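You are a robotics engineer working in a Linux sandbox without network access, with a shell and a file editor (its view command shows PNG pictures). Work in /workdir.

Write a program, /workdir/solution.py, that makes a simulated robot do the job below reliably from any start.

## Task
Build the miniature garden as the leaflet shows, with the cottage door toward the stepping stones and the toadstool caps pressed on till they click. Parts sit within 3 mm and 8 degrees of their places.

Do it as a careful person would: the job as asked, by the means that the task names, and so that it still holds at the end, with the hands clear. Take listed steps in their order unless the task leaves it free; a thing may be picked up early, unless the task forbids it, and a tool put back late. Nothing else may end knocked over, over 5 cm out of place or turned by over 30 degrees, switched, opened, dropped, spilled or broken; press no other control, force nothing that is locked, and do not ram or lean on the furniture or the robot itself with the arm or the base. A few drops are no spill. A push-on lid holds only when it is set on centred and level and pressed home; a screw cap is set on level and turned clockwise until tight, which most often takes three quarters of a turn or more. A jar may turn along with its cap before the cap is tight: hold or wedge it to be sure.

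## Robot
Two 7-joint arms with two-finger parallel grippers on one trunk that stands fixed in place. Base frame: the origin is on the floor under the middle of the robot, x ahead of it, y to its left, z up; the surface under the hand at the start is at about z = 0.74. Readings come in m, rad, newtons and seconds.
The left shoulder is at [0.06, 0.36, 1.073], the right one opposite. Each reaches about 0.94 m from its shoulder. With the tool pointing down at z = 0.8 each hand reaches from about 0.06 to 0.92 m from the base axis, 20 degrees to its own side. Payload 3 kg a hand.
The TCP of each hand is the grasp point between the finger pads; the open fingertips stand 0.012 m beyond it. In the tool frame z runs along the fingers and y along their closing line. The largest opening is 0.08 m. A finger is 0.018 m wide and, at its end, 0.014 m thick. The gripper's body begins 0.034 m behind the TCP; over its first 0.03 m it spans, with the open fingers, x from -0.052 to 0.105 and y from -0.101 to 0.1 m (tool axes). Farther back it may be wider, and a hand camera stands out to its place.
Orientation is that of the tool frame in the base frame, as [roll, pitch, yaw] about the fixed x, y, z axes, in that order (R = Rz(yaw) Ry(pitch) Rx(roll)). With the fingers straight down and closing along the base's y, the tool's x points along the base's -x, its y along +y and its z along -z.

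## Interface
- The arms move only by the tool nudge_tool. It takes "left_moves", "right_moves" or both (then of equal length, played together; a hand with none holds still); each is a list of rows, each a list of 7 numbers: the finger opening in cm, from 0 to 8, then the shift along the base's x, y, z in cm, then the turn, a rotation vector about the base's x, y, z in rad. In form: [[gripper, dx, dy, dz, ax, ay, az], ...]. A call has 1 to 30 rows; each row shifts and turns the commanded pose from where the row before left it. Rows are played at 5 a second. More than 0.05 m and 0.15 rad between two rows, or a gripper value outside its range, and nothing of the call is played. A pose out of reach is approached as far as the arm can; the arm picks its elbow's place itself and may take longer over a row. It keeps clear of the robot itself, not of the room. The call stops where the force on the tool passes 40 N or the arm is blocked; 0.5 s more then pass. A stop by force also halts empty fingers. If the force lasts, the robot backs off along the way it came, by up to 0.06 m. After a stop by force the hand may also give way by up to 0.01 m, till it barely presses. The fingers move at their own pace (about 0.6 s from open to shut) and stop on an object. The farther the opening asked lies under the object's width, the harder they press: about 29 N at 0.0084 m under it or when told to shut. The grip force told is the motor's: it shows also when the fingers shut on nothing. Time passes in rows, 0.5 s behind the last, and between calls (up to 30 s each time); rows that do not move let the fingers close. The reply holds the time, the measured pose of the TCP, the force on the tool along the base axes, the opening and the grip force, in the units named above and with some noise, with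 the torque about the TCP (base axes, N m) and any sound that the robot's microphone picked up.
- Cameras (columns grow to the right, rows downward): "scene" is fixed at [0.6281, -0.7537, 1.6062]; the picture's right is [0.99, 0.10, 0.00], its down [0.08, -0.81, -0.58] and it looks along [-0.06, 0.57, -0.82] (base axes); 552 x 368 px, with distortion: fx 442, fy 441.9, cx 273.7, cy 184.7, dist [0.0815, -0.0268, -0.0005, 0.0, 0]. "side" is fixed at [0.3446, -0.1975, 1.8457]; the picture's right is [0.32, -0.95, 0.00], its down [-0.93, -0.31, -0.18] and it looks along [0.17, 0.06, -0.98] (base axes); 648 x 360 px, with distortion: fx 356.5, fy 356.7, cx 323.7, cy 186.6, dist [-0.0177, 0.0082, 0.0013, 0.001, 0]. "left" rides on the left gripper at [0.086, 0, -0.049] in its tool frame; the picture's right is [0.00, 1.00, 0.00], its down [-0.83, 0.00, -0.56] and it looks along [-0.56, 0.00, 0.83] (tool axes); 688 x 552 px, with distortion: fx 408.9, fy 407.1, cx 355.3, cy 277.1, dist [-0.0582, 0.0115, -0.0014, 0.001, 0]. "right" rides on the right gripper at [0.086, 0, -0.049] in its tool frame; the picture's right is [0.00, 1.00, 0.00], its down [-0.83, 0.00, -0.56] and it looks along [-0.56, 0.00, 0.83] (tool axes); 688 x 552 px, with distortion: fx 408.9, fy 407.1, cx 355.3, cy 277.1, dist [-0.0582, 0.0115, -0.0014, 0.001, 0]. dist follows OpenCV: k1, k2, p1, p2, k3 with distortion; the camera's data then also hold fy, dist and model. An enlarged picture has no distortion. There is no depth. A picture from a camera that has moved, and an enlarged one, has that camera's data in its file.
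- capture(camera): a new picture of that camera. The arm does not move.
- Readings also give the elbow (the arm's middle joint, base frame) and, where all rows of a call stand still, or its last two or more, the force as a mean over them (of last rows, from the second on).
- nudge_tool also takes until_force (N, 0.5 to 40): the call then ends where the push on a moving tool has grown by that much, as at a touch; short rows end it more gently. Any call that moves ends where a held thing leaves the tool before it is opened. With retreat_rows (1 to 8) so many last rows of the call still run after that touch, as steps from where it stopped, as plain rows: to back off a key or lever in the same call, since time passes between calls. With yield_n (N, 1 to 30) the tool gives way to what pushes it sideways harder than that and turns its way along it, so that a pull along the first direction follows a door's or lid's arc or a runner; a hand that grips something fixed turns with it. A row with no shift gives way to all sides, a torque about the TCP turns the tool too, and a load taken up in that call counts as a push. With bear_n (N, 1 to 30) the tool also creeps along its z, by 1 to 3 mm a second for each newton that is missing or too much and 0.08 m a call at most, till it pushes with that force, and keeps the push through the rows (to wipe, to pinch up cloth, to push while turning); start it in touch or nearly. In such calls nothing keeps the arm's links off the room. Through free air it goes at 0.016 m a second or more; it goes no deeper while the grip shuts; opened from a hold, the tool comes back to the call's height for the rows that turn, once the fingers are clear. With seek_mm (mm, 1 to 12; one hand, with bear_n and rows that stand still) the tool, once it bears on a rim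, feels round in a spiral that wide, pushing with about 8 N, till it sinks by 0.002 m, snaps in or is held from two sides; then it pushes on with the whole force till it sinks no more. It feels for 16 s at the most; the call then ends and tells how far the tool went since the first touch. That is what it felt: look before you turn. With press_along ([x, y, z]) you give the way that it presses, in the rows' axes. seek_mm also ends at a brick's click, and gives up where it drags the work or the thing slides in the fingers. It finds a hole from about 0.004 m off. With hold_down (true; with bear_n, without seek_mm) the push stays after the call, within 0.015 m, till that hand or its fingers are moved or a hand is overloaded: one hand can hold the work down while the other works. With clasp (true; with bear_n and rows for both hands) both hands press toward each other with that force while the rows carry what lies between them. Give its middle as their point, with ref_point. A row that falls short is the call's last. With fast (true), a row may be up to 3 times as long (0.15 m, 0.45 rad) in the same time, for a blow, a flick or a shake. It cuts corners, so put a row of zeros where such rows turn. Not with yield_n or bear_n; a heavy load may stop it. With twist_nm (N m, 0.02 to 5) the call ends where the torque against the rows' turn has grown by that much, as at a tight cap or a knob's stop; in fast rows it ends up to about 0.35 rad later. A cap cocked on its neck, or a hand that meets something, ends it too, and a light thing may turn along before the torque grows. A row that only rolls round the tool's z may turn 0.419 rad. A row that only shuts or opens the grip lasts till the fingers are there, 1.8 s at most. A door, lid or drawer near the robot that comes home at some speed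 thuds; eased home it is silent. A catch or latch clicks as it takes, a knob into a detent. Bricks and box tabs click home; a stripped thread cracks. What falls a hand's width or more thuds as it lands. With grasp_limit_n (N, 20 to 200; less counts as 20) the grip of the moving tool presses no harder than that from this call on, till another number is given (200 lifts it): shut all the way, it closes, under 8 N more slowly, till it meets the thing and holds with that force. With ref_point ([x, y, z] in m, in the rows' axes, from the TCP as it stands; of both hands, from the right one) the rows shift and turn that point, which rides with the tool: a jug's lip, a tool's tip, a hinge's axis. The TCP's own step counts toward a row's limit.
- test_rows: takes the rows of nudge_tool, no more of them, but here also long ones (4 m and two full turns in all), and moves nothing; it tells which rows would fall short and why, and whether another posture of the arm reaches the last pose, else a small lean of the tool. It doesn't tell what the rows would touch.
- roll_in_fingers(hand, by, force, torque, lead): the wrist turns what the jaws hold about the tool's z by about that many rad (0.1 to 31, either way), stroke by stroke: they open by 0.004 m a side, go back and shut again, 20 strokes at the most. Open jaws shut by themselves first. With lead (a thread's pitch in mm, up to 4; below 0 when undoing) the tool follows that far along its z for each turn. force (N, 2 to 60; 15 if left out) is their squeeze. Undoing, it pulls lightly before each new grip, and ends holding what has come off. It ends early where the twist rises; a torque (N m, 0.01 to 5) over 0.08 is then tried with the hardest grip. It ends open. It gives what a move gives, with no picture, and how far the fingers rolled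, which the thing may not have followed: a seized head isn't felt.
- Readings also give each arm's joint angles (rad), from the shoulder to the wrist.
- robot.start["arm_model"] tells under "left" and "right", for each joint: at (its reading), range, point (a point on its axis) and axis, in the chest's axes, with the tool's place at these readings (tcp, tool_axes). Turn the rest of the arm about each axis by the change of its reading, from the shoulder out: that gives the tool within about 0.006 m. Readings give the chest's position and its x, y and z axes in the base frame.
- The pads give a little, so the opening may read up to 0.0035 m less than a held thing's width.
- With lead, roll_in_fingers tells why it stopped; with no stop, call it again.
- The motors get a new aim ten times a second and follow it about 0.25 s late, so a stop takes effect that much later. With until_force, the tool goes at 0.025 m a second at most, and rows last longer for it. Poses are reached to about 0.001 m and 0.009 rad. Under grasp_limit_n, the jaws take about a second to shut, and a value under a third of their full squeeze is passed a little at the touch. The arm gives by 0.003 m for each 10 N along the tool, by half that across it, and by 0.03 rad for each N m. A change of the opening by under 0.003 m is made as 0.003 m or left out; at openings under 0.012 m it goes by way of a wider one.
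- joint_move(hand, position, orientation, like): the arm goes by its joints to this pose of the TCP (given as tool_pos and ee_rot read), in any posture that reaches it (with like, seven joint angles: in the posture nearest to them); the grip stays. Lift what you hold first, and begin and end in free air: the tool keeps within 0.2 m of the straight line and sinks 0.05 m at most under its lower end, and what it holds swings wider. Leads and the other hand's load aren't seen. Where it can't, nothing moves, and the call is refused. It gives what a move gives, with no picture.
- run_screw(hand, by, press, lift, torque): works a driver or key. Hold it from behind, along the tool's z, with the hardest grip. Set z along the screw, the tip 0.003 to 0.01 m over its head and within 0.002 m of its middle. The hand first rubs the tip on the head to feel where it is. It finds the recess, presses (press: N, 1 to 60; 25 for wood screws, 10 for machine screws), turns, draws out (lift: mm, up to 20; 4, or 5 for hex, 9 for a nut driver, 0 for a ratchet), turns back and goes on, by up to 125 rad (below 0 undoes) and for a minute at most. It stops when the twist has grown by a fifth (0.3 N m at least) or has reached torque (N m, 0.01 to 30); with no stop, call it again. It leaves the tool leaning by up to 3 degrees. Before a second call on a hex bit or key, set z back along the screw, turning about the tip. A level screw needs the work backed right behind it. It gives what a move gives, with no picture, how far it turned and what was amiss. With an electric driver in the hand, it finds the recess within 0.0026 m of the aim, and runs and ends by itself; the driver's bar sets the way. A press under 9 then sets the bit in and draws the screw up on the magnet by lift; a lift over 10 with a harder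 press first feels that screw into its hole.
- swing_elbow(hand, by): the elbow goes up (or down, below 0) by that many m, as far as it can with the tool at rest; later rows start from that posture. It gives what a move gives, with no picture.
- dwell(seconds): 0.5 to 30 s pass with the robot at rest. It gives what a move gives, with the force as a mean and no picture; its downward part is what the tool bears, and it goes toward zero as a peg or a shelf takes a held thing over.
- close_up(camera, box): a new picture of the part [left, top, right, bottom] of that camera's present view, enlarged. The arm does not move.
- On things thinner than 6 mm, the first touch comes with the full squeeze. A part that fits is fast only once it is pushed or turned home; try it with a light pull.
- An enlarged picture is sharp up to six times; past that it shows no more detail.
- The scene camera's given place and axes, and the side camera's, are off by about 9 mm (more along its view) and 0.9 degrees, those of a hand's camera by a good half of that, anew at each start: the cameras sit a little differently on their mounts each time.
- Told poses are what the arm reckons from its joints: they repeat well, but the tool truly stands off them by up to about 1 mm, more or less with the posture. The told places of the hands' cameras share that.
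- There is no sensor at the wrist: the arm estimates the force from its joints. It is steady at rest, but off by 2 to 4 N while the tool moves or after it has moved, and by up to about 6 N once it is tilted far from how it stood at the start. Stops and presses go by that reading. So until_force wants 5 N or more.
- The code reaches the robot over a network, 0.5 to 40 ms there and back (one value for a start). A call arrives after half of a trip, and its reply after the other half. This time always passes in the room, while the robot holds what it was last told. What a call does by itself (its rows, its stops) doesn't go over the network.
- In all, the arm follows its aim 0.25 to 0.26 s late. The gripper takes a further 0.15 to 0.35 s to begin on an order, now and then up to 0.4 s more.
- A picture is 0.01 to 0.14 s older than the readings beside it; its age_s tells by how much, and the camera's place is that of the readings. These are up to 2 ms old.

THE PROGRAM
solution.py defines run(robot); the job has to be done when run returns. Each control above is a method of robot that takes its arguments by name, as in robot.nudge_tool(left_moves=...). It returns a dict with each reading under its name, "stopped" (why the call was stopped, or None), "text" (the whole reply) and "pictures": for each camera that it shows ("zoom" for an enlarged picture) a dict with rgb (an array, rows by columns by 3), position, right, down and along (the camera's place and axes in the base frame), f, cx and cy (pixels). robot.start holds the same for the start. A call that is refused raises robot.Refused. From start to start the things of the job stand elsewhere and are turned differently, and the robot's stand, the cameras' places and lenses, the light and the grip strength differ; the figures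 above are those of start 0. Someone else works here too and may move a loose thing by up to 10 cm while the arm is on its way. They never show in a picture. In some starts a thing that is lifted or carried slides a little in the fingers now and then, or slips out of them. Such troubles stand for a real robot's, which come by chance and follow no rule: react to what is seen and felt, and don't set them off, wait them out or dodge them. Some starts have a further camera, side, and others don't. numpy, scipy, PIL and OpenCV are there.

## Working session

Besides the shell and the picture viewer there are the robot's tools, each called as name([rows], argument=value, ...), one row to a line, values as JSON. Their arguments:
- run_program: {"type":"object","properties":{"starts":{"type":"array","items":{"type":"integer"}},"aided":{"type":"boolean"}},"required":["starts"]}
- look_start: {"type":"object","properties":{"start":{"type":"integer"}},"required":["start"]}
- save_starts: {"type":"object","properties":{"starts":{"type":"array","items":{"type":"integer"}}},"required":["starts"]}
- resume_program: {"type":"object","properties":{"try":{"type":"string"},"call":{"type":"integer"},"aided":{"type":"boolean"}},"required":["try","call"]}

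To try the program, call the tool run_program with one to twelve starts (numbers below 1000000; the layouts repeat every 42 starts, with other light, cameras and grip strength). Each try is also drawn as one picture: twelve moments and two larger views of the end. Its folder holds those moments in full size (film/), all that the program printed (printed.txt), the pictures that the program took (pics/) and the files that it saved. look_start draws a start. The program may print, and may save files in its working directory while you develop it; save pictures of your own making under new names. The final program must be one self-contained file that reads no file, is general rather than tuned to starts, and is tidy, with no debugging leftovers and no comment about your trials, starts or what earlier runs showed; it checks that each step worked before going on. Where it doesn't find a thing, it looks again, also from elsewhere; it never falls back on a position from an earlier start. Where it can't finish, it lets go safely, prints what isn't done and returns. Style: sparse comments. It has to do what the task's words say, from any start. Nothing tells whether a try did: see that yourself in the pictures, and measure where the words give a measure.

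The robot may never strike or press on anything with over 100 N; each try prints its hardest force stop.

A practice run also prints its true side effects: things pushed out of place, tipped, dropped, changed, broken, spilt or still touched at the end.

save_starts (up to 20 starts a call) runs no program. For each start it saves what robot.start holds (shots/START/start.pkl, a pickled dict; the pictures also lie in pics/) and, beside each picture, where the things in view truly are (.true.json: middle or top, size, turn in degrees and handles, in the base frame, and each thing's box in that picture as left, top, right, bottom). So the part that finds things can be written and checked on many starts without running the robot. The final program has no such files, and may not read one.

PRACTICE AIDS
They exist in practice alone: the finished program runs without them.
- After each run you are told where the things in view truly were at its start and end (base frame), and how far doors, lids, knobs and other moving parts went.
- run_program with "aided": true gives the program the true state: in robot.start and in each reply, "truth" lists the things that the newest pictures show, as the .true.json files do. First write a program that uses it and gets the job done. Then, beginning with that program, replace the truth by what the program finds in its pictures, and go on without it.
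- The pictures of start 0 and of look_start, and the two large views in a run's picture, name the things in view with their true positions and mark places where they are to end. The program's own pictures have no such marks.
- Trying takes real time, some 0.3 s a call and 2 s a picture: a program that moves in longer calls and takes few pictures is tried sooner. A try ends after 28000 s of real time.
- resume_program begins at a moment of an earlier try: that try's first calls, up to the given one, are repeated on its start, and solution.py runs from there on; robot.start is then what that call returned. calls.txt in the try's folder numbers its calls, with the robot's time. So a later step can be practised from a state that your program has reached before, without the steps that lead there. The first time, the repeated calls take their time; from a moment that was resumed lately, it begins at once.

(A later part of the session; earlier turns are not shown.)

```bash
cd /workdir; cat src/h_job.py
```

```text
# ---------------------------------------------------------------- the job

RISE = 42
# Tool places and pitches from which a hand surveys its half of the table.
OUTLOOKS = [((580, 450, 1100), 35), ((720, 430, 1080), 15), ((680, 100, 1100), 15), ((580, 130, 1100), 35)]


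class Job:
    """The work of both arms.

    measured: a part whose pose has just been taken from the place where the hand was to grasp it;
    drawn: whether the garden has been slid toward the robot, which may happen only once.
    """

    def __init__(self, robot):
        self.arms, self.world = [Arm(robot, "right"), Arm(robot, "left")], World()
        self.inspected, self.drawn, self.measured = False, False, None
        self.searches, self.redone = 0, collections.Counter()

    def other(self, arm):
        return self.arms[arm is self.arms[0]]

    # Moving and looking

    def travel(self, arm, goal, grip=None, blind=0, alone=True):
        other = self.other(arm)
        if alone and not other.parked():
            self.travel(other, other.rest, None, blind, False)
        room = self.world.room(blind=blind, extra=[] if other.parked() else [other.cloud()])
        opening = max(grip or 0, arm.opening)
        poses = next(filter(None, (room.route(arm, goal, opening, margin) for margin in (18, 12, 6))), None)
        if poses is None:
            raise Mishap(f"there is no free way for the {arm.side} arm")
        way = [arm.aim, *poses, goal]
        stopped = arm.play(way[1:], grip)
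        if stopped:
            reached = distances(way, arm.tool).argmin()
            arm.trail = way[max(reached - 4, 0):reached]
            arm.chain.balked += way[reached + 1:reached + 2]
            raise Mishap(f"the {arm.side} arm was stopped: {stopped}", arm.tool[:3, 3])
        arm.settle()
        arm.raise_elbow()
        arm.trail = [arm.aim]

    def vantage(self, arm, target, distance, yaw, pitch, blind):
        """The tool pose nearest to the wished one from which the camera looks at the target, or None."""
        choices = sorted(itertools.product(range(-120, 121, 20), range(-45, 46, 15), (0, 40, 80, 140)),
                         key=lambda c: abs(c[0] - yaw) + 1.5 * abs(c[1] - pitch) + c[2])
        bearing, room, tools = arm.bearing(target), self.world.room(blind=blind), []
        for a, b, farther in choices:
            T = pose(rot=hand_rot(bearing + rad(a), rad(b)))
            tools.append(shifted(T, target - carry(T @ LENS, (0, -0.15 * distance, distance + farther))))
        for first in range(0, len(tools), 20):
            free, gap, slack = room.judge(arm.chain, tools[first:first + 20], 80, arm.load())
            for k in np.nonzero((free > 20) & (gap > 20) & (slack > 0.05))[0]:
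                if room.route(arm, tools[first + k], 80) is not None:
                    return tools[first + k]
        return None

    def circle(self, arm, target, wishes, blind=0):
        """Brings the camera before the target, once for each wish of distance, yaw from the arm's bearing and pitch."""
        for distance, yaw, pitch in wishes:
            tool = self.vantage(arm, target, distance, yaw, pitch, blind)
            if tool is not None:
                self.travel(arm, tool, None if arm.part else 80, blind)
                yield tool

    def watch(self, arm, target, wishes, blind=0):
        return (arm.look() for _ in self.circle(arm, target, wishes, blind))

    def nearer_arm(self, place):
        """The arm to look at a place with: the one that is at work, unless the place lies far to the other side."""
        return min(self.arms, key=lambda arm: abs(place[1] - 360 * arm.sign) + 300 * arm.parked())

    def overlook(self, arm, shift=(0, 0, 0), yaw=0):
        views = []
        for place, pitch in OUTLOOKS:
            goal = pose(np.add(place, shift) * (1, arm.sign, 1), hand_rot(-arm.sign * rad(yaw), rad(pitch)))
            self.travel(arm, goal, None if arm.part else 80, 130)
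            views.append(arm.look())
        return views

    # Finding things

    def calibrate(self, arm, views):
        """Learns how the arm's camera is mounted and where the base stands."""
        world = self.world
        rough = next((T for T in (find_base(view, world.table) for view in views[::-1]) if T is not None), world.base)
        if rough is None:
            return False
        for x, distance, yaw, pitch in ((0, 300, 50, 0), (70, 200, 0, -15), (-70, 200, 0, 30), (70, 200, -100, 30),
                                        (-70, 200, -100, 0)):
            views += self.watch(arm, carry(rough, (x, 0, LAWN)), [(distance, arm.sign * yaw, pitch)], 75)
        seen = {view: T for view in views for T in [spot_base(view, world.table, rough)] if T is not None}
        if len(seen) < 3:
            return False
        base, mount, _ = calibrate(list(seen), list(seen.values()), rough, arm.mount)
        for view in views:
            view.T = view.told @ mount
        fits = {view: fit([view], lawn_edges(), base, base[:3, 3], 130, (1.5, 1.5, 1.5, 0.002, 0.002, 0.006)) for view in views}
        seen = {view: T for view, (T, share) in fits.items() if share > 0.5}
        if len(seen) < 5:
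            return False
        base, mount, share = calibrate(list(seen), list(seen.values()), base, mount)
        note("calibrated", arm.side, len(seen), base[:3, 3], deg(yaw_of(base)), mount[:3, 3], turn_of(mount) * 1000, share)
        if share < 0.6:
            return False
        offset = np.r_[0, 0, world.table - base[2, 3]]
        if world.base is not None and norm(world.base[:3, 3] - base[:3, 3]) < 5:
            offset = world.base[:3, 3] - base[:3, 3]
        world.base, arm.mount, arm.offset = shifted(base, offset), mount, arm.offset + offset
        arm.rebias(offset)
        arm.tint = Survey(views[0], world.table).tint
        for view in views:
            view.told = shifted(view.told, offset)
            view.T, view.blockers = view.told @ mount, [(fingers_shape(80, 1.0), view.told @ inv(arm.lens))]
        return True

    def survey(self):
        world, views = self.world, []
        for arm in self.arms:
            for shift, yaw in (((0, 0, 0), 0), ((-40, -60, 20), 30), ((20, 40, 20), -30)):
                own = self.overlook(arm, shift, yaw)
                world.leaflets = find_leaflets([Survey(view, world.table) for view in views + own], world.table)
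                if world.leaflets and self.calibrate(arm, own):
                    break
            else:
                raise Mishap("the garden's base or its leaflet was not found")
            views += own[:len(OUTLOOKS) + 1]
        surveys = [Survey(view, world.table) for view in views]
        world.mat = find_mat(surveys, world.table)
        world.wall = Ground.XY[world.mat][:, 0].max() + 20
        world.leaflets = [fit(views, lambda eye: outline(BOARD, eye, 4), T, T[:3, 3], 210, (1.5, 1.5, 0.3, 1e-4, 1e-4, 0.006))[0]
                          for T in find_leaflets(surveys, world.table)]
        surveys = world.study(views)
        world.take_stock(surveys, self.wanted(), False)
        world.map_clutter(surveys)
        world.surveyed = True
        note("surveyed", world.wall, [(T[:3, 3], deg(yaw_of(T))) for T in world.leaflets], len(world.parts), [len(c) for c in world.clutter], world=world)

    def wanted(self):
        """The kinds of all parts that are not in a hand."""
        kinds = [STEPS[step][0] for step in self.world.due]
        for arm in self.arms:
            if arm.part is not None:
                kinds.remove(arm.part.kind)
        return kinds

    def look_round(self, place, least=1.0):
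        """Looks afresh at what stands and lies round a place."""
        world, arm = self.world, self.nearer_arm(place)
        views = list(self.watch(arm, np.r_[place[:2], world.table], ((300, 0, 15), (280, 60, 0), (280, -60, 0)), 70))
        self.follow_base(views)
        world.take_stock(world.study(views), self.wanted(), True, least)

    def follow_base(self, views):
        """Finds the base anew, in case it has been moved; returns whether the views show enough of it."""
        world = self.world
        T = next((T for T in (find_base(view, world.table) for view in views) if T is not None), None)
        return T is not None and world.refit_base(views, (2, 2, 0.2, 1e-4, 1e-4, 0.025), T[:3, 3], T)

    def search(self, kind):
        """Looks over the whole table, from other places each time, while parts are missing; longer for this kind."""
        world = self.world
        while len(world.parts) < len(self.wanted()):
            if self.searches >= (2 if world.loose(kind) else 6):
                return
            self.searches += 1
            shift, yaw = world.rng.uniform((-40, -40, 0), (20, 40, 20)), world.rng.uniform(10, 30) * (-1) ** self.searches
            views = [view for arm in self.arms for view in self.overlook(arm, shift, yaw)]
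            self.follow_base(views)
            world.take_stock(world.study(views), self.wanted(), True)
        self.searches = 0

    def find_door(self, cottage):
        """Settles which way the cottage faces, from views that show two of its walls."""
        world, place = self.world, cottage.middle()
        arm, views = self.nearer_arm(place), []
        askew = deg(wrap(yaw_of(cottage.T) + rad(45) - arm.bearing(place), rad(90)))
        for view in self.watch(arm, place, [(200, askew + a, -15) for a in (0, -90 * np.sign(askew), 90 * np.sign(askew))]):
            views.append(view)
            surveys = world.study(views)
            score, T = examine(surveys, COTTAGE, [np.eye(4)], cottage.T[:3, 3])
            for facing in (T, T @ pose(yaw=np.pi)) if score > 1.1 else ():
                shows = door_shows(surveys[-1], facing, world.hiding(cottage))
                if shows is not None:
                    cottage.T, cottage.sure = facing if shows else facing @ pose(yaw=np.pi), True
                    return

    # Planning

    def landing(self, arm, room, tool, opening, goals, rise):
        """The cheapest of the goals for a part that has the tool at this pose in its frame, with its cost."""
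        tools = np.array([goal @ tool for goal, _ in goals])
        cost = prices(room, arm.chain, tools, opening, rise) + [extra for _, extra in goals]
        cost += 0.1 * abs(arm.chain.split(tools)[2] - arm.chain.split(tools)[0])
        return cost.min(), goals[cost.argmin()][0]

    def seating(self, arm, room, step, tool, opening):
        """The cost and the pose with which a part held so can be put in its seat."""
        kind = STEPS[step][0]
        goals = [(self.world.seat(step) @ pose(yaw=yaw), 0) for yaw in kind.turns()]
        return self.landing(arm, room, tool, opening, goals, kind.entry + 10)

    def attainable(self, step):
        """Whether there is any grasp with which a hand gets to the step's seat."""
        room = self.world.room(self.world.loose())
        grasps = {grasp.family: grasp for grasp in grasps_of(room, Part(STEPS[step][0], ALOFT))}
        return any(np.isfinite(self.seating(arm, room, step, grasp.tool, grasp.release)[0])
                   for grasp in sorted(grasps.values(), key=lambda grasp: grasp.cost) for arm in self.arms)

    def staging(self, arm, room, kind, tool, opening, attitude=np.eye(3)):
        """The cost and the pose with which a part held so can be left on the table, turned as in the garden if that can be."""
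        rest, lean = resting(kind, tool, opening, attitude)
        yaw, extra = yaw_of(self.world.base), 4 * lean / kind.tipping
        if lean > 0.55 * kind.tipping:
            yaw, extra = self.world.rng.uniform(0, 7), extra + (20 if lean < 0.9 * kind.tipping else 40)
        goals = [(pose(place, yaw=yaw + a) @ rest, extra + k / 10 + kind.keyed * abs(wrap(a + yaw_of(rest), kind.period or 1)))
                 for k, place in enumerate(self.world.clearings(kind, room)[:12:2]) for a in rad(np.arange(0, 360, 30))]
        return self.landing(arm, room, tool, opening, goals, 25) if goals else (np.inf, None)

    def righting(self, arm, room, kind, grasp, budget):
        """What it costs to bring a part held so into a pose from which it can be put in."""
        cost = self.staging(arm, room, kind, grasp.tool, grasp.release)[0]
        if min(cost, budget) < 12:
            return cost
        return min(cost, 10 + passing(room, arm.chain, self.other(arm).chain, kind, grasp.tool, grasp.release)[0])

    def choose(self, parts, onward):
        """The cheapest grasp of one of the parts, as arm, part and grasp, or None; onward prices what follows it."""
        best, least = None, np.inf
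        for part in parts:
            room = self.world.room([part])
            grasps = grasps_of(room, part)
            for arm in self.arms if grasps else ():
                tools, later = np.array([part.T @ grasp.tool for grasp in grasps]), {}
                cost = prices(room, arm.chain, tools, [g.opening for g in grasps], RISE) + [g.cost for g in grasps]
                cost += 0.1 * abs(arm.chain.split(tools)[2] - arm.chain.split(tools)[0]) + 0.3 * arm.parked() + 2 * arm.misses
                for k in np.argsort(cost):
                    grasp = grasps[k]
                    if cost[k] >= least:
                        break
                    if grasp.family not in later:
                        later[grasp.family] = onward(arm, room, grasp, least - cost[k])
                    total = cost[k] + later[grasp.family]
                    if total < least and room.route(arm, standoff(tools[k], RISE), grasp.opening) is not None:
                        best, least = (arm, part, grasp), total
        note("chosen", least, best and (best[0].side, best[1].T[:3, 3], best[2].family))
        return best

    def choose_pinch(self, part):
        """The cheapest pinch of the part that has a free way in, as arm, part and grasp, or None."""
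        room, best, least = self.world.room([part]), None, np.inf
        for arm in self.arms:
            for cost, grasp in pinches_of(room, arm.chain, part, self.world.rng)[:30]:
                tool = part.T @ grasp.tool
                for n, way in enumerate(ways_in(tool)):
                    total = cost + n / 10
                    total += way_price(room, arm.chain, part, grasp, way) if total < least else 0
                    if total < least and room.route(arm, shifted(tool, way[-1]), grasp.opening) is not None:
                        best, least, grasp.way = (arm, part, grasp), total, way
        note("pinch", least, best and (best[0].side, best[2].width, best[2].opening, best[2].cost, np.array(best[2].way[1:]).ravel()))
        return best

    # Handling

    def fetch(self, step):
        """Takes up a part for the step; returns the arm that holds it."""
        world, kind = self.world, STEPS[step][0]
        measured, self.measured = self.measured, None
        self.search(kind)
        parts = world.loose(kind)
        if not parts:
            raise Impasse(f"no {kind.name} was found")
< truncated lines 277-341 >
...ap(f"the {kind.name} was not gripped well", part.middle())
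        arm.part, arm.grasp, arm.held, arm.attitude = part, grasp, inv(arm.tool) @ part.T, part.T[:3, :3]
        arm.held[1, 3] -= carry(arm.held, kind.weight if grasp.way else grasp.tool[:3, 3])[1]
        return arm

    def lift(self, arm):
        """Backs out with the part; one from far out, where a drop could take it beyond reach, is brought in early."""
        room, way = self.world.room(blind=-50), arm.trail[::-1]
        for n, start in enumerate(way):
            inward = room.inward(arm, start, arm.aim[2, 3] + 70)
            if inward is not None:
                break
        note("lift", n, inward is not None and inward[:3, 3])
        arm.glide(*way[:n + 1], step=6)
        arm.trail = []
        if inward is not None:
            arm.glide(inward, step=24)
        return arm

    def deliver(self, arm, step):
        """Puts the held part in its place; if it cannot get there as it is held, in the other hand or on the table."""
        if arm.grasp.way:
            return self.set_down(arm, arm.attitude)
        if not arm.find_load() or arm.part.kind is not STEPS[step][0]:
            return self.set_down(arm)
        room, hold = self.world.room(leeway=1), (inv(arm.held), arm.grasp.release)
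        cost, goal = self.seating(arm, room, step, *hold)
        if arm.part.sure and np.isfinite(cost):
            return self.insert(arm, step, goal)
        if self.staging(arm, room, arm.part.kind, *hold)[0] > 12:
            cost, goal, grasp = passing(room, arm.chain, self.other(arm).chain, arm.part.kind, *hold)
            if np.isfinite(cost):
                return self.hand_over(arm, goal, grasp)
        return self.set_down(arm)

    def hand_over(self, giver, meeting, grasp):
        taker, part, planned = self.other(giver), giver.part, giver.held
        note("hand over", meeting[:3, 3], grasp.family, (meeting @ inv(planned))[:3, 2], (meeting @ grasp.tool)[:3, 2])
        self.travel(giver, meeting @ inv(planned))
        self.travel(taker, meeting @ grasp.tool @ pose(-UP * 70), grasp.opening, alone=False)
        if (giver.find_load(taker) or giver.find_load()) and norm(giver.held[:3, 3] - planned[:3, 3]) > 4:
            raise Mishap(f"the {part.kind.name} has shifted in the hand")
        tool = giver.tool @ giver.held @ grasp.tool
        taker.enter(tool @ pose(-UP * 40))
        taker.enter(tool)
        taker.set_grip(0)
        note("taken", taker.opening, grasp.width, taker.force, taker.joints, giver.joints)
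        if abs(taker.opening + 1 - grasp.width) > 2.5:
            taker.set_grip(grasp.opening)
            raise Mishap(f"the {part.kind.name} was not taken over")
        giver.set_grip(giver.grasp.release)
        taker.part, taker.grasp, taker.held, taker.trail = part, grasp, inv(grasp.tool), []
        giver.part, giver.trail = None, []
        giver.glide(giver.aim @ pose(-UP * 70), step=6)

    def lower(self, arm, goal, entry, beyond):
        """Lets the held part down on the goal till it bears; returns how far it stays above it."""
        tool = goal @ inv(arm.held)
        hover = shifted(tool, UP * (entry + 2.5))
        arm.trail = [*arm.trail[:1], shifted(tool, UP * (entry + 10))]
        arm.glide(arm.trail[-1], hover, step=8)
        note("hover1", (arm.tool @ arm.held)[:3, 3] - goal[:3, 3], arm.force)
        arm.aim = shifted(arm.aim, (arm.tool @ arm.held - goal)[:3, 3] * (0.6, 0.6, 0))
        arm.line(hover)
        note("hover", (arm.tool @ arm.held)[:3, 3] - goal[:3, 3], arm.force)
        arm.bear(shifted(tool, -UP * beyond), 10)
        note("down", (arm.tool @ arm.held)[:3, 3] - goal[:3, 3], arm.force, arm.heard)
        return (arm.tool @ arm.held)[2, 3] - goal[2, 3]

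    def let_go(self, arm):
        """Opens the fingers and dips them before they rise, since a light part may cling to a pad."""
        arm.line(arm.tool, grip=0)
        arm.set_grip(arm.grasp.release)
        arm.part, arm.trail = None, [standoff(arm.aim, RISE), shifted(arm.aim, UP * 25)]
        arm.glide(shifted(arm.aim, -UP * 1.7), shifted(arm.aim, UP * 8), step=2)
        arm.glide(*arm.trail[::-1], step=6)
        arm.trail = arm.trail[:1]

    def set_down(self, arm, attitude=np.eye(3)):
        """Leaves the held part on a free place of the table, and looks how it came to stand."""
        kind, room = arm.part.kind, self.world.room()
        cost, goal = self.staging(arm, room, kind, inv(arm.held), arm.grasp.release, attitude)
        if np.isinf(cost):
            raise Mishap(f"there is no place to set the {kind.name} down")
        note("stage", cost, goal[:3, 3], deg(tilt_of(goal)))
        self.travel(arm, standoff(goal @ inv(arm.held), 25))
        self.lower(arm, goal, 24, 3 + min(room.gap([goal @ inv(arm.held)], arm.opening)[0], 20))
        self.let_go(arm)
        self.look_round(carry(goal, kind.shape.middle))

    def sight(self, arm, step, planned):
        """The goal for the held part as it shows from the standoff, turned like the planned one."""
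        world, (kind, _, on) = self.world, STEPS[step]
        if on is None:
            seen = world.refit_base([arm.look()], (0.8, 0.8, 0.3, 1e-4, 1e-4, 0.004), planned[:3, 3])
        else:
            support = world.built(on)
            seen = world.refit(support, [arm.look(support.around(4))], support.kind.play(np.eye(4), 0.7)) > 0.6
        if not seen and not self.inspected:
            raise Mishap(f"the {kind.name}'s seat is not where it was", world.base[:3, 3])
        if not arm.find_load():
            raise Mishap(f"the {kind.name} is not seen in the hand")
        goal = world.seat(step)
        yaw = yaw_of(planned) - yaw_of(goal)
        return goal @ pose(yaw=yaw - wrap(yaw, kind.period) if kind.keyed else yaw)

    def feel_in(self, arm, step, goal):
        """Lowers the held part, also a little to each side, till it bears at its seat's height; returns that seat or None."""
        kind = arm.part.kind
        for aside in ((0, 0), (0, 0), (1.5, 0), (-1.5, 0), (0, 1.5), (0, -1.5)):
            goal = self.sight(arm, step, goal)
            tool = goal @ inv(arm.held)
            moved = norm(standoff(tool, kind.entry + 10)[:3, 3] - arm.aim[:3, 3]) > 25 or norm(turn_of(tool @ inv(arm.aim))) > 0.2
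            if moved or np.isinf(prices(self.world.room(leeway=1.5), arm.chain, [tool], arm.grasp.release, kind.entry + 10)[0]):
                raise Mishap(f"the {kind.name} has shifted in the hand")
            height = self.lower(arm, shifted(goal, (*aside, 0)), kind.entry, 5)
            if -3.2 < height < (3 if kind is CAP else 1.9):
                return goal
            arm.glide(*arm.trail[::-1], step=6)
            if height < 0:
                break
        return None

    def insert(self, arm, step, goal):
        part, kind = arm.part, arm.part.kind
        self.travel(arm, standoff(goal @ inv(arm.held), kind.entry + 10))
        seat = self.feel_in(arm, step, goal)
        if seat is None:
            arm.misses += 1
            self.set_down(arm)
            raise Mishap(f"the {kind.name} does not go in", goal[:3, 3])
        if kind is CAP:
            arm.press(seat @ inv(arm.held), 26)
        part.T, part.step = seat, step
        self.world.parts.append(part)
        self.let_go(arm)
        if kind is CAP and self.clicked():
            part = self.world.join(step)
        self.verify(part, [arm.look(part.around(6))])

    def clicked(self):
        """Whether a click has been heard since this was last asked."""
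        heard = self.arms[0].heard + self.arms[1].heard
        self.arms[0].heard = self.arms[1].heard = ""
        return "snap" in heard

    def press_home(self, cap):
        """Presses on a cap with the shut fingers till it clicks; if it does not, it is to be set on anew."""
        crown = carry(cap.T, UP * CAP.shape.high[2])
        arm, tools = self.nearer_arm(crown), [pose(crown + UP * 12, hand_rot(yaw)) for yaw in rad(np.arange(0, 360, 15))]
        cost = prices(self.world.room([cap]), arm.chain, tools, 0, 10) + [0.1 * norm(turn_of(T @ inv(arm.aim))) for T in tools]
        if np.isfinite(cost.min()) and "snap" not in arm.heard:
            tool = tools[cost.argmin()]
            self.travel(arm, standoff(tool, 0), 0)
            arm.glide(shifted(tool, UP * 4))
            arm.bear(shifted(tool, -UP * 4), 10)
            arm.press(tool, 30)
            arm.glide(arm.trail[0], step=6)
        if not self.clicked():
            cap.step = None
            raise Mishap("the toadstool cap did not click", crown)
        self.world.join(cap.step)

    # Checking

    def close_views(self, parts, place, wishes):
        """For each of the built parts, enlarged views from several sides; also returns whether the base showed."""
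        world, arm = self.world, self.nearer_arm(place)
        sides = [[arm.look(), *(arm.look(part.around(10)) for part in parts)] for _ in self.circle(arm, place, wishes)]
        wide = [side[0] for side in sides]
        seen = self.follow_base(wide) or world.refit_base(wide, (1, 1, 0.3, 1e-4, 1e-4, 0.005), place)
        for side in sides:
            world.align(side, place)
        return [[side[k + 1] for side in sides] for k in range(len(parts))], seen

    def verify(self, part, views):
        """Counts a built part as loose again if these views and closer ones show it askew, or if it is not there."""
        world, put, spin = self.world, part.T, 1 if part.kind.period else 0.001
        if world.refit(part, views, (0.8, 0.8, 0.5, 0.015, 0.015, 0.03 * spin)) > 0.7 and world.in_place(part):
            return
        part.T = put
        (views,), _ = self.close_views([part], part.middle(), ((170, 50, 0), (170, -50, 0)))
        put, fits = part.T, []
        for lean in [(0, 0, 0), *ring(0.2, 0, 6), *ring(0.38, 0, 12)]:
            for spread in ((1.5, 1.5, 3, 0.02, 0.02, 0.03 * spin), (1, 1, 1, 0.07, 0.07, 0.15 * spin)):
                part.T = twisted(put, np.r_[0, 0, 0, lean], put[:3, 3] + UP * 4)
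                fits.append((world.refit(part, views, spread) - 0.05 * any(lean), part.T))
            if max(share for share, _ in fits) > 0.72:
                break
        share, part.T = max(fits, key=lambda result: result[0])
        if share <= 0.62:
            part.T = put
            self.look_for(part, world.hue_share(part, views, put) > 0.4)
        elif not world.in_place(part):
            print(f"The {part.kind.name} does not sit well.")
            self.redone[part.step] += 1
            if self.redone[part.step] <= 3:
                part.step = None

    def look_for(self, part, likely):
        """Looks round for a built part that did not show clearly; if it is likely there and turns up nowhere else, it stays."""
        world, loose = self.world, self.world.loose(part.kind)
        world.parts.remove(part)
        self.look_round(part.middle(), 1.25 if likely else 1.0)
        found = next((p for p in world.loose(part.kind) if p not in loose), None)
        if found is not None:
            world.parts.remove(found)
            part.T = found.T
        if found is not None or likely:
            world.parts.append(part)
        if part not in world.parts or not world.in_place(part):
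            print(f"The {part.kind.name} has left its place.")
            part.step, part.sure = None, part.kind is not COTTAGE

    def inspect(self):
        """Looks the garden over from three sides and checks each part that carries no other."""
        parts, middle = self.world.topmost(), carry(self.world.base, UP * 40)
        views, self.inspected = self.close_views(parts, middle, ((250, 0, 0), (250, 90, 0), (250, -90, 0)))
        for part, own in zip(parts, views):
            self.verify(part, own)

    # The whole job

    def withdraw(self):
        """Brings the hands into free air; returns the place where one has lost its part, or None."""
        lost = None
        for arm in self.arms:
            if arm.part is not None:
                arm.set_grip(0)
                if arm.opening < 1.5:
                    arm.part, lost = None, arm.tool[:3, 3]
            if arm.trail and norm(arm.aim[:3, 3] - arm.trail[0][:3, 3]) > 10:
                arm.line(*arm.trail[::-1], step=6)
            arm.trail = arm.trail[:1]
        return lost

    def recover(self, mishap):
        """Gets clear and looks afresh where something went wrong."""
        lost = self.withdraw()
        where = mishap.where if lost is None else lost
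        if where is not None and self.world.surveyed:
            self.look_round(where)
            if self.world.over_base(where, 0 if lost is None else 120):
                self.inspect()

    def assemble(self):
        """Works on the first open step until an inspection finds none."""
        world, attempts, mishap = self.world, collections.Counter(), None
        while max(attempts.values(), default=0) < 16:
            try:
                attempts[tuple(world.undone())] += 1
                if mishap is not None:
                    mishap, last = None, mishap
                    self.recover(last)
                if not world.surveyed:
                    self.survey()
                if not world.undone():
                    self.inspect()
                if not world.undone():
                    return
                step = world.undone()[0]
                note("STEP", step, STEPS[step][0].name)
                if world.built(step):
                    self.press_home(world.built(step))
                else:
                    self.deliver(next((arm for arm in self.arms if arm.part), None) or self.fetch(step), step)
                self.inspected = False
            except Mishap as error:
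                print(f"Trying again: {error}.")
                note("MISHAP", error)
                mishap = error
        raise Impasse("too many attempts have failed")

    def leave(self):
        """Sets down whatever is still held, and takes the hands away."""
        self.withdraw()
        for arm in self.arms:
            with contextlib.suppress(Mishap):
                if arm.part is not None:
                    self.set_down(arm)
            if arm.part is not None:
                arm.line(shifted(arm.aim, UP * (self.world.table - arm.aim[2, 3])), step=5, until_force=8)
                with contextlib.suppress(Mishap):
                    self.let_go(arm)
        for arm in self.arms:
            with contextlib.suppress(Mishap):
                self.travel(arm, arm.rest, None, 0 if self.world.parts else 130, False)

    def build(self):
        try:
            self.assemble()
        except Impasse as error:
            print(f"Stopped: {error}.")
        self.leave()
        world = self.world
        names = [STEPS[s][0].name for s in world.due if s in world.undone() or not world.in_place(world.built(s))]
        print("Not done: " + ", ".join(names) if names else "The garden is built.")


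def run(robot):
    Job(robot).build()
```

```bash
cd /workdir; sed -n 1,200p src/d_arm.py; cat dev/replay.py; cat dev/t_fing2.py; cat dev/build.py; cat dev/ed.py
```

```text
# ---------------------------------------------------------------- arms

DOWN = np.diag([-1.0, 1.0, -1.0])
LENS = pose((86, 0, -49), np.array([[0, 1, 0], [-0.8273, 0, -0.5618], [-0.5618, 0, 0.8273]]).T)
LENS[:3, :3] = Rotation.from_matrix(LENS[:3, :3]).as_matrix()
PAD_AHEAD = 3.6
PAD = np.array(list(itertools.product(np.linspace(-7.5, 7.5, 6), [0], PAD_AHEAD + np.linspace(-7.5, 7.5, 6))))
# Boxes in the right tool's frame (x, y, z ranges); a finger's y counts outward from its pad's face.
FINGER = np.array([[pm(9), (0, 14), (-5, 12)], [pm(10), (8, 21), (-14, -5)], [pm(10.5), (13, 26.5), (-34, -14)]])
BODY = np.array([[pm(21), pm(103), (-60, -34)], [pm(27), pm(105), (-128, -60)], [(-53, -20), pm(18), (-81, -43)],
                 [(78, 112), pm(14), (-81, -46)], [(20, 85), pm(7), (-98, -66)],
                 [pm(46), pm(33), (-260, -90)], [pm(33), pm(46), (-260, -90)], [pm(30), (-92, 0), (-158, -110)]])


def hand_rot(yaw, pitch=0.0, roll=0.0):
    """Fingers down, turned by yaw; pitch swings them about their closing line, toward the camera's side if above 0."""
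    return turn(UP * yaw) @ turn((roll, 0, 0)) @ turn((0, pitch, 0)) @ DOWN


def corners(boxes):
    return np.array([p for b in boxes for p in itertools.product(*b)], float)


def box_distance(points, boxes):
    best = np.full(points[0].shape, np.inf, np.float32)
    for b in np.asarray(boxes, np.float32):
        squared = sum(np.maximum(abs(p - (lo + hi) / 2) - (hi - lo) / 2, 0) ** 2 for p, (lo, hi) in zip(points, b))
        np.minimum(best, squared, out=best)
    return np.sqrt(best)


def hand_distance(points, opening, boxes):
    """The least distance of points in the tool's frame from the fingers and the boxes."""
    x, y, z = points.T.astype(np.float32)
    return min(box_distance((x, y, z), boxes).min(), box_distance((x, abs(y) - np.float32(opening / 2), z), FINGER).min())


def hand_cloud(opening, boxes):
    """Points spread over the fingers and the boxes."""
    finger = FINGER + [[0], [opening / 2], [0]]
    pieces = [(b, 3.0) for b in (*finger, *finger * [[1], [-1], [1]])] + [(b, 8.0) for b in boxes]
    return np.vstack([skin(Shape([box(*b, "")]), spacing) for b, spacing in pieces])


def fingertips(tools, opening):
    """The corners of both fingertips, for each tool pose."""
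    tools = np.array(tools)
    tips = corners([[pm(8), (0, 14), (-5, 12)]]) + np.multiply.outer(np.broadcast_to(opening, len(tools)), [[0, 0.5, 0]])
    return np.hstack([tips, tips * (1, -1, 1)]) @ tools[:, :3, :3].transpose(0, 2, 1) + tools[:, None, :3, 3]


def fingers_shape(opening, swell=0.0):
    half, solids = opening / 2, []
    for s in (-1, 1):
        solids += [box(pm(9 + swell), (s * (half - swell), s * (half + 14.5 + swell)), (-5.5 - swell, 12.3 + swell), "black"),
                   prism([(s * (half + y), z) for y, z in ((7 - swell, -4), (15 + swell, -4), (19 - swell, -23),
                                                           (27 + swell, -23))], pm(10.5 + swell), 0, "white"),
                   box(pm(10.5 + swell), (s * (half + 13 - swell), s * (half + 27 + swell)), (-36, -22), "white")]
    return Shape(solids)


class Chain:
    """The kinematics of one arm, for many poses at once; balked: poses that the arm has failed to get to."""

    def __init__(self, model, chest):
        self.rest, self.limits = np.array(model["at"]), np.array(model["range"])
        self.points = carry(chest, np.array(model["point"]) * 1000)
        self.axes = unit(np.array(model["axis"])) @ chest[:3, :3].T
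        axes = Rotation.from_matrix(np.array(model["tool_axes"]).T).as_matrix()
        self.tool = chest @ pose(np.array(model["tcp"]) * 1000, axes)
        self.shoulder, self.sense = self.points[0], np.sign(self.axes[0, 2])
        self.body, self.balked = np.sort(BODY * [[1], [self.sense], [1]]), []

    def forward(self, q):
        R, t = np.tile(np.eye(3), (len(q), 1, 1)), np.zeros((len(q), 3))
        points, axes = [], []
        for point, axis, angle in zip(self.points, self.axes, (q - self.rest).T):
            points.append(R @ point + t)
            axes.append(R @ axis)
            R = R @ turn(np.outer(angle, axis))
            t = points[-1] - R @ point
        return R @ self.tool[:3, :3], R @ self.tool[:3, 3] + t, np.stack(points, 1), np.stack(axes, 1)

    def split(self, tools):
        """Bearing from the shoulder, lean of the tool, and its turn as the last joint would have to make it."""
        wrist = tools[:, :3, 3] - 210 * tools[:, :3, 2] - self.shoulder
        bearing = np.arctan2(wrist[:, 1], wrist[:, 0])
        z = tools[:, :3, 2]
        lean = unit(np.cross(-UP, z)) * np.arccos(np.clip(-z[:, 2:], -1, 1))
        x = np.einsum("nji,nj->ni", turn(lean), tools[:, :3, 0])
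        middle = bearing - self.sense * self.limits[6].mean()
        return bearing, lean, middle + wrap(np.arctan2(-x[:, 1], -x[:, 0]) - middle)

    def solve(self, tools):
        """Joint angles with the elbow up, and the slack to their limits, a straight elbow or wrist, and the other arm."""
        bearing, _, yaw = self.split(tools)
        q = np.tile([0, 0.4, 0, 1.8, 0, 0.9, 0], (len(tools), 1))
        q[:, 0], q[:, 6] = self.sense * bearing, self.sense * (bearing - yaw)
        ease = np.array([1, 1, 0.15, 1, 1, 1, 1])
        for _ in range(25):
            R, p, points, axes = self.forward(q)
            miss = np.c_[(tools[:, :3, 3] - p) / 300, Rotation.from_matrix(tools[:, :3, :3] @ R.transpose(0, 2, 1)).as_rotvec()]
            J = np.concatenate([np.cross(axes, p[:, None] - points) / 300, axes], 2) * ease[:, None]
            step = ease * (J @ np.linalg.solve(J.transpose(0, 2, 1) @ J + 1e-3 * np.eye(6), miss[..., None]))[..., 0]
            q += step / np.maximum(1, abs(step).max(1, keepdims=True) / 0.4)
            q[:, 3] = np.maximum(q[:, 3], 0.5)
        slack = np.minimum(q - self.limits[:, 0], self.limits[:, 1] - q).min(1) - 0.08
        hand = corners(self.body) @ tools[:, :2, :3].transpose(0, 2, 1) + tools[:, None, :2, 3]
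        apart = norm(hand - self.shoulder[:2] * (1, -1), axis=2).min(1) / 150 - 1
        slack = np.min([slack, q[:, 3] - 0.58, 2 * (q[:, 5] * np.cos(q[:, 4]) - 0.12), apart], axis=0)
        balks = sum(distances(tools, T) < 40 for T in self.balked)
        return q, np.where((norm(miss, axis=1) < 0.004) & (balks < 2), slack, -1)

    def balls(self, q):
        """Centres of the balls, 55 mm in radius, that cover the wrist and the forearm."""
        _, _, points, axes = self.forward(q)
        wrist, elbow, side = points[:, 5], points[:, 3], axes[:, 5]
        along = [wrist + (elbow - wrist) * k for k in (0, 0.2, 0.4)]
        return np.stack([*(p + s * side for p in along for s in (0, 65 * self.sense)), elbow, (wrist + elbow) / 2], 1)

    def between(self, a, b, spacing, angle):
        """Poses from a (left out) to b, turning the way round that the last joint allows."""
        _, lean, yaw = self.split(np.array([a, b]))
        swing = abs(yaw[1] - yaw[0]) + norm(lean[1] - lean[0])
        n = int(max(norm(b[:3, 3] - a[:3, 3]) / spacing, swing / angle)) + 1
        return [pose(a[:3, 3] + k * (b[:3, 3] - a[:3, 3]),
                     turn(lean[0] + k * (lean[1] - lean[0])) @ hand_rot(yaw[0] + k * (yaw[1] - yaw[0])))
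                for k in np.arange(1, n + 1) / n]


class Mishap(Exception):
    """Something is not as planned; the step is begun again. where: a place that needs a fresh look."""

    def __init__(self, what, where=None):
        super().__init__(what)
        self.where = where


class Impasse(Exception):
    """The job cannot be finished."""


class Arm:
    """One arm with its hand and camera.

    aim is the commanded pose, tool the measured one, trail the way by which it came from free air; held is the pose
    of the part in the tool's frame, lens that of the camera as it is told, and mount takes it to the true one;
    offset takes what the arm tells into the frame that both arms share; tint is the mat's colour in this camera.
    """

    def __init__(self, robot, side):
        start = robot.start
        chest = pose(np.array(start["chest position"]) * 1000, np.array(start["chest axes"]).T)
        self.robot, self.side, self.sign = robot, side, 1 if side == "left" else -1
        self.chain = Chain(start["arm_model"][side], chest)
        self.rest = pose((600, 560 * self.sign, 1100), hand_rot(0))
        self.lens, self.mount, self.offset, self.bias, self.gaps = LENS, np.eye(4), np.zeros(3), np.zeros(3), []
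        self.part, self.grasp, self.held, self.attitude = None, None, None, None
        self.grip, self.heard, self.misses, self.tint = 80.0, "", 0, np.zeros(3)
        self.read(start)
        self.aim, self.trail = self.tool, []

    def call(self, control, **arguments):
        try:
            return getattr(self.robot, control)(**arguments)
        except self.robot.Refused as refusal:
            raise Mishap(f"{control} was refused: {refusal}") from None

    def read(self, reply):
        rot = Rotation.from_euler("xyz", reply[self.side + "_ee_rot"]).as_matrix()
        self.tool = pose(np.array(reply[self.side + "_tool_pos"]) * 1000 + self.bias, rot)
        self.opening = reply[self.side + "_opening"] * 1000
        self.force = np.array(reply[self.side + "_ft_force"])
        self.joints = np.array(reply[self.side + "_joint angles"])
        self.elbow = np.array(reply[self.side + "_elbow"]) * 1000
        self.heard += str(reply.get("heard", ""))

    def bearing(self, place):
        return np.arctan2(*(place - self.chain.shoulder)[1::-1])

    def rebias(self, by):
        self.bias, self.tool, self.aim = self.bias + by, shifted(self.tool, by), shifted(self.aim, by)

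    def reconcile(self, camera):
        """Splits the gaps between the told places of camera and tool into a bias of the readings and a shift of the lens."""
        gap = camera[:3, 3] - (self.tool @ LENS)[:3, 3] + self.bias - self.offset
        self.gaps.append(np.c_[np.eye(3), camera[:3, :3], gap])
        rows = np.vstack([*self.gaps, 0.1 * np.eye(6, 7)])
        self.rebias(np.linalg.lstsq(rows[:, :6], rows[:, 6], rcond=None)[0][:3] + self.offset - self.bias)
        self.lens = inv(self.tool) @ camera

    def play(self, poses, grip=None, **options):
        """Moves through the poses, one row each; returns why it was stopped, or None."""
        self.grip = self.grip if grip is None else grip
        for first in range(0, len(poses), 30):
            way = [self.aim, *poses[first:first + 30]]
            rows = [[self.grip / 10, *(b[:3, 3] - a[:3, 3]) / 10, *turn_of(b @ inv(a))] for a, b in zip(way, way[1:])]
            reply = self.call("nudge_tool", **{self.side + "_moves": np.array(rows).tolist()}, **options)
# offline replay of a recorded survey
from rec import *
src(globals(),'a b c d e f g h'); KINDS=list(dict.fromkeys(k for k,_,_ in STEPS))
import sys,time
def load_world(run):
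    d=pickle.load(open(f'/workdir/runs/{run}/world.pkl','rb')); w=World(); K={k.name:k for k in KINDS}
    w.__dict__.update(d); w.parts=[Part(K[n],T) for n,T,s in d['parts']]
    if not isinstance(w.clutter,list): w.clutter=[]
    if w.mat.shape!=Ground.XY.shape[:2]: w.mat=np.pad(w.mat,((0,0),(0,Ground.XY.shape[1]-w.mat.shape[1])))
    return w
def job_of(run):
    st,L=load_run(run)
    class R: start=st
    j=Job(R); j.world=load_world(run)
    for a in j.arms: a.aim=a.tool=a.rest
    return j
def resurvey(run,verbose=False):
    st,L=load_run(run); V={'right':[],'left':[]}
    for n,a,r in L:
        if n=='capture' and len(V[a['camera']])<9: V[a['camera']].append(r['pictures'][a['camera']])
        if len(V['left'])==9: break
    class R: start=st
    j=Job(R)
    def mk(arm,p):
        v=View(p); v.tool=v.told@inv(LENS); v.blockers=[(fingers_shape(80,5),v.tool)]; return v
    j.overlook=lambda arm,*a: [mk(arm,V[arm.side].pop(0)) for _ in range(4)]
    j.watch=lambda arm,*a: [mk(arm,V[arm.side].pop(0))] if V[arm.side] else []
    j.survey(); return j
if __name__=='__main__':
    for run in sys.argv[1:]:
        def note(*w,**k):
            if w[0] in('calibrated','leaflet'): print(*[round(float(x),2) if isinstance(x,(float,np.floating)) else x for x in w],end=' | ')
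        t=time.time(); j=resurvey(run); w=j.world; s=int(run.split('start')[1])
        miss=[(t_['name'],t_['centre'][:2]) for t_ in truth(s) if any(t_['name']==k.name for k in KINDS) and not any(p.kind.name==t_['name'] and norm(p.T[:2,3]-np.array(t_['centre'][:2])*1000)<4 for p in w.parts)]
        print('\n  =>',run,len(w.parts),miss,[len(c) for c in w.clutter],round(time.time()-t))
        pickle.dump({**vars(w),"parts":[(p.kind.name,p.T,p.step) for p in w.parts]},open(f'/workdir/runs/{run}/world.pkl','wb'))
def cached(run):
    V,d=pickle.load(open(f'/workdir/runs/{run}/sv.pkl','rb')); w=World(); w.__dict__.update(d); views=[]
    for rgb,valid,f,c,told,T in V:
        v=View.__new__(View); v.rgb,v.valid,v.f,v.centre,v.told,v.T=rgb,valid,f,c,told,T; v.size=np.array(rgb.shape[1::-1]); v.blockers=[(fingers_shape(80,1.0),told@inv(LENS))]; views.append(v)
    return w,views
def true_parts(s):
    K={k.name:k for k in KINDS}
    return [Part(K[t['name']],pose((*np.array(t['centre'][:2])*1000,740),yaw=rad(t['yaw']))) for t in truth(s) if t['name'] in K]
import re
def mounts(run):
    out={}; base0=None
    for l in open(f'/workdir/runs/{run}/notes.txt'):
        if ' calibrated ' in l:
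            side=l.split()[2]; v=[np.array(x.split(),float) for x in re.findall(r'\[([^\]]*)\]',l)]
            off=np.r_[0,0,740-v[0][2]] if base0 is None else base0-v[0]
            if base0 is None: base0=v[0]+off
            out[side]=(pose(v[1],turn(v[2]/1000)),off)
    return out
def views_of(run,calls,L=None):
    L=L or load_run(run)[1]; M=mounts(run); V=[]
    for n in calls:
        name,k,r=L[n-1]
        if name in('capture','close_up') and k['camera'] in M:
            v=View(pic(L,n),*M[k['camera']]); v.tool=v.told@inv(LENS); v.blockers=[(fingers_shape(next(x[2][k['camera']+'_opening'] for x in L[:n][::-1] if k['camera']+'_opening' in x[2])*1000,1.0),v.tool)]; V.append(v)
    return V
def world_at(run,step):
    w=load_world(run)
    for s in range(step):
        p=w.loose(STEPS[s][0])[0]; p.T=w.seat(s); p.step=s
    w.parts.remove(w.loose(STEPS[step][0])[-1]); return w
def draw(v,kind,T,pad=50,scale=3):
    c=v.project(carry(T,kind.shape.middle)); r=kind.shape.radius*v.f/norm(T[:3,3]-v.eye)*1.6
    k=150/r; M=np.array([[k,0,150-k*c[0]],[0,k,150-k*c[1]]]); i=cv2.warpAffine(v.rgb,M,(300,300),flags=cv2.INTER_CUBIC)
    for q in v.project(carry(T,kind.edges(carry(inv(T),v.eye))[0]))[::2]: cv2.circle(i,tuple((q*k+M[:,2]).round().astype(int).tolist()),1,(255,0,255),-1)
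    return i[::-1,::-1]
from replay import *
from util import load
D=pickle.load(open('/tmp/fing.pkl','rb')); V=[]
for d in D:
    vs=[View(Lazy(p)) for p in d['pics']]
    v=vs[0]; v.rgb=np.median([u.rgb for u in vs],0).astype(np.uint8)
    lens=pose(np.median([q[2][:3,3] for q in d['Q'][4:]],0)); lens[:3,:3]=Rotation.from_matrix([q[2][:3,:3] for q in d['Q']]).mean().as_matrix()
    V.append((v.rgb,v.f,v.centre,lens,d['mount'],d['share'],d['run'],d['side']))
pickle.dump(V,open('/tmp/fing2.pkl','wb'))
y=np.arange(-65,65,.1); z=np.arange(-15,20,.1); ims=[]
for x in (5,9,13):
    P=np.stack(np.broadcast_arrays(x,y[None],z[:,None]),-1); S=0
    for rgb,f,c,lens,mount,share,run,side in V:
        v.rgb,v.f,v.centre,v.T=rgb,f,c,lens@mount
        S=S+v.sample(rgb,v.project(P)).astype(float)/len(V)
    i=np.clip(S*1.5,0,255).astype(np.uint8)
    for t in range(-60,61,10): cv2.line(i,((t+65)*10,0),((t+65)*10,12),(255,0,0),1); cv2.putText(i,str(t),((t+65)*10,24),0,.4,(255,0,0))
    for t in range(-10,20,5): cv2.line(i,(640,(t+15)*10),(660,(t+15)*10),(255,0,0),1); cv2.putText(i,str(t),(665,(t+15)*10),0,.4,(255,0,0))
    ims.append(i)
montage(ims,1,'/tmp/m_f.png')
import sys,glob,re,ast
src=''.join(open(f).read() for f in sorted(glob.glob('/workdir/src/*.py')))
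if 'final' in sys.argv:
    lines=src.split('\n'); drop=set()
    for n in ast.walk(ast.parse(src)):
        if isinstance(n,ast.Expr) and isinstance(n.value,ast.Call) and getattr(n.value.func,'id','')=='note': drop|=set(range(n.lineno-1,n.end_lineno))
    src='\n'.join(l for i,l in enumerate(lines) if i not in drop)
else:
    src+=open('/workdir/dev/shim.py').read()
    for f in sys.argv[1:]: src+=open(f).read()
compile(src,'solution.py','exec')
open('/workdir/solution.py','w').write(src); print(len(src.split('\n')),'lines')
def sub(p,a,b):
    p='/workdir/src/'+p.replace('.py','')+'.py'; s=open(p).read(); assert s.count(a)==1,(p,a,s.count(a)); open(p,'w').write(s.replace(a,b))
def cut(p,a,b,new):
    p='/workdir/src/'+p.replace('.py','')+'.py'; s=open(p).read(); i=s.index(a); j=s.index(b,i) if b else len(s); open(p,'w').write(s[:i]+new+s[j:])
```

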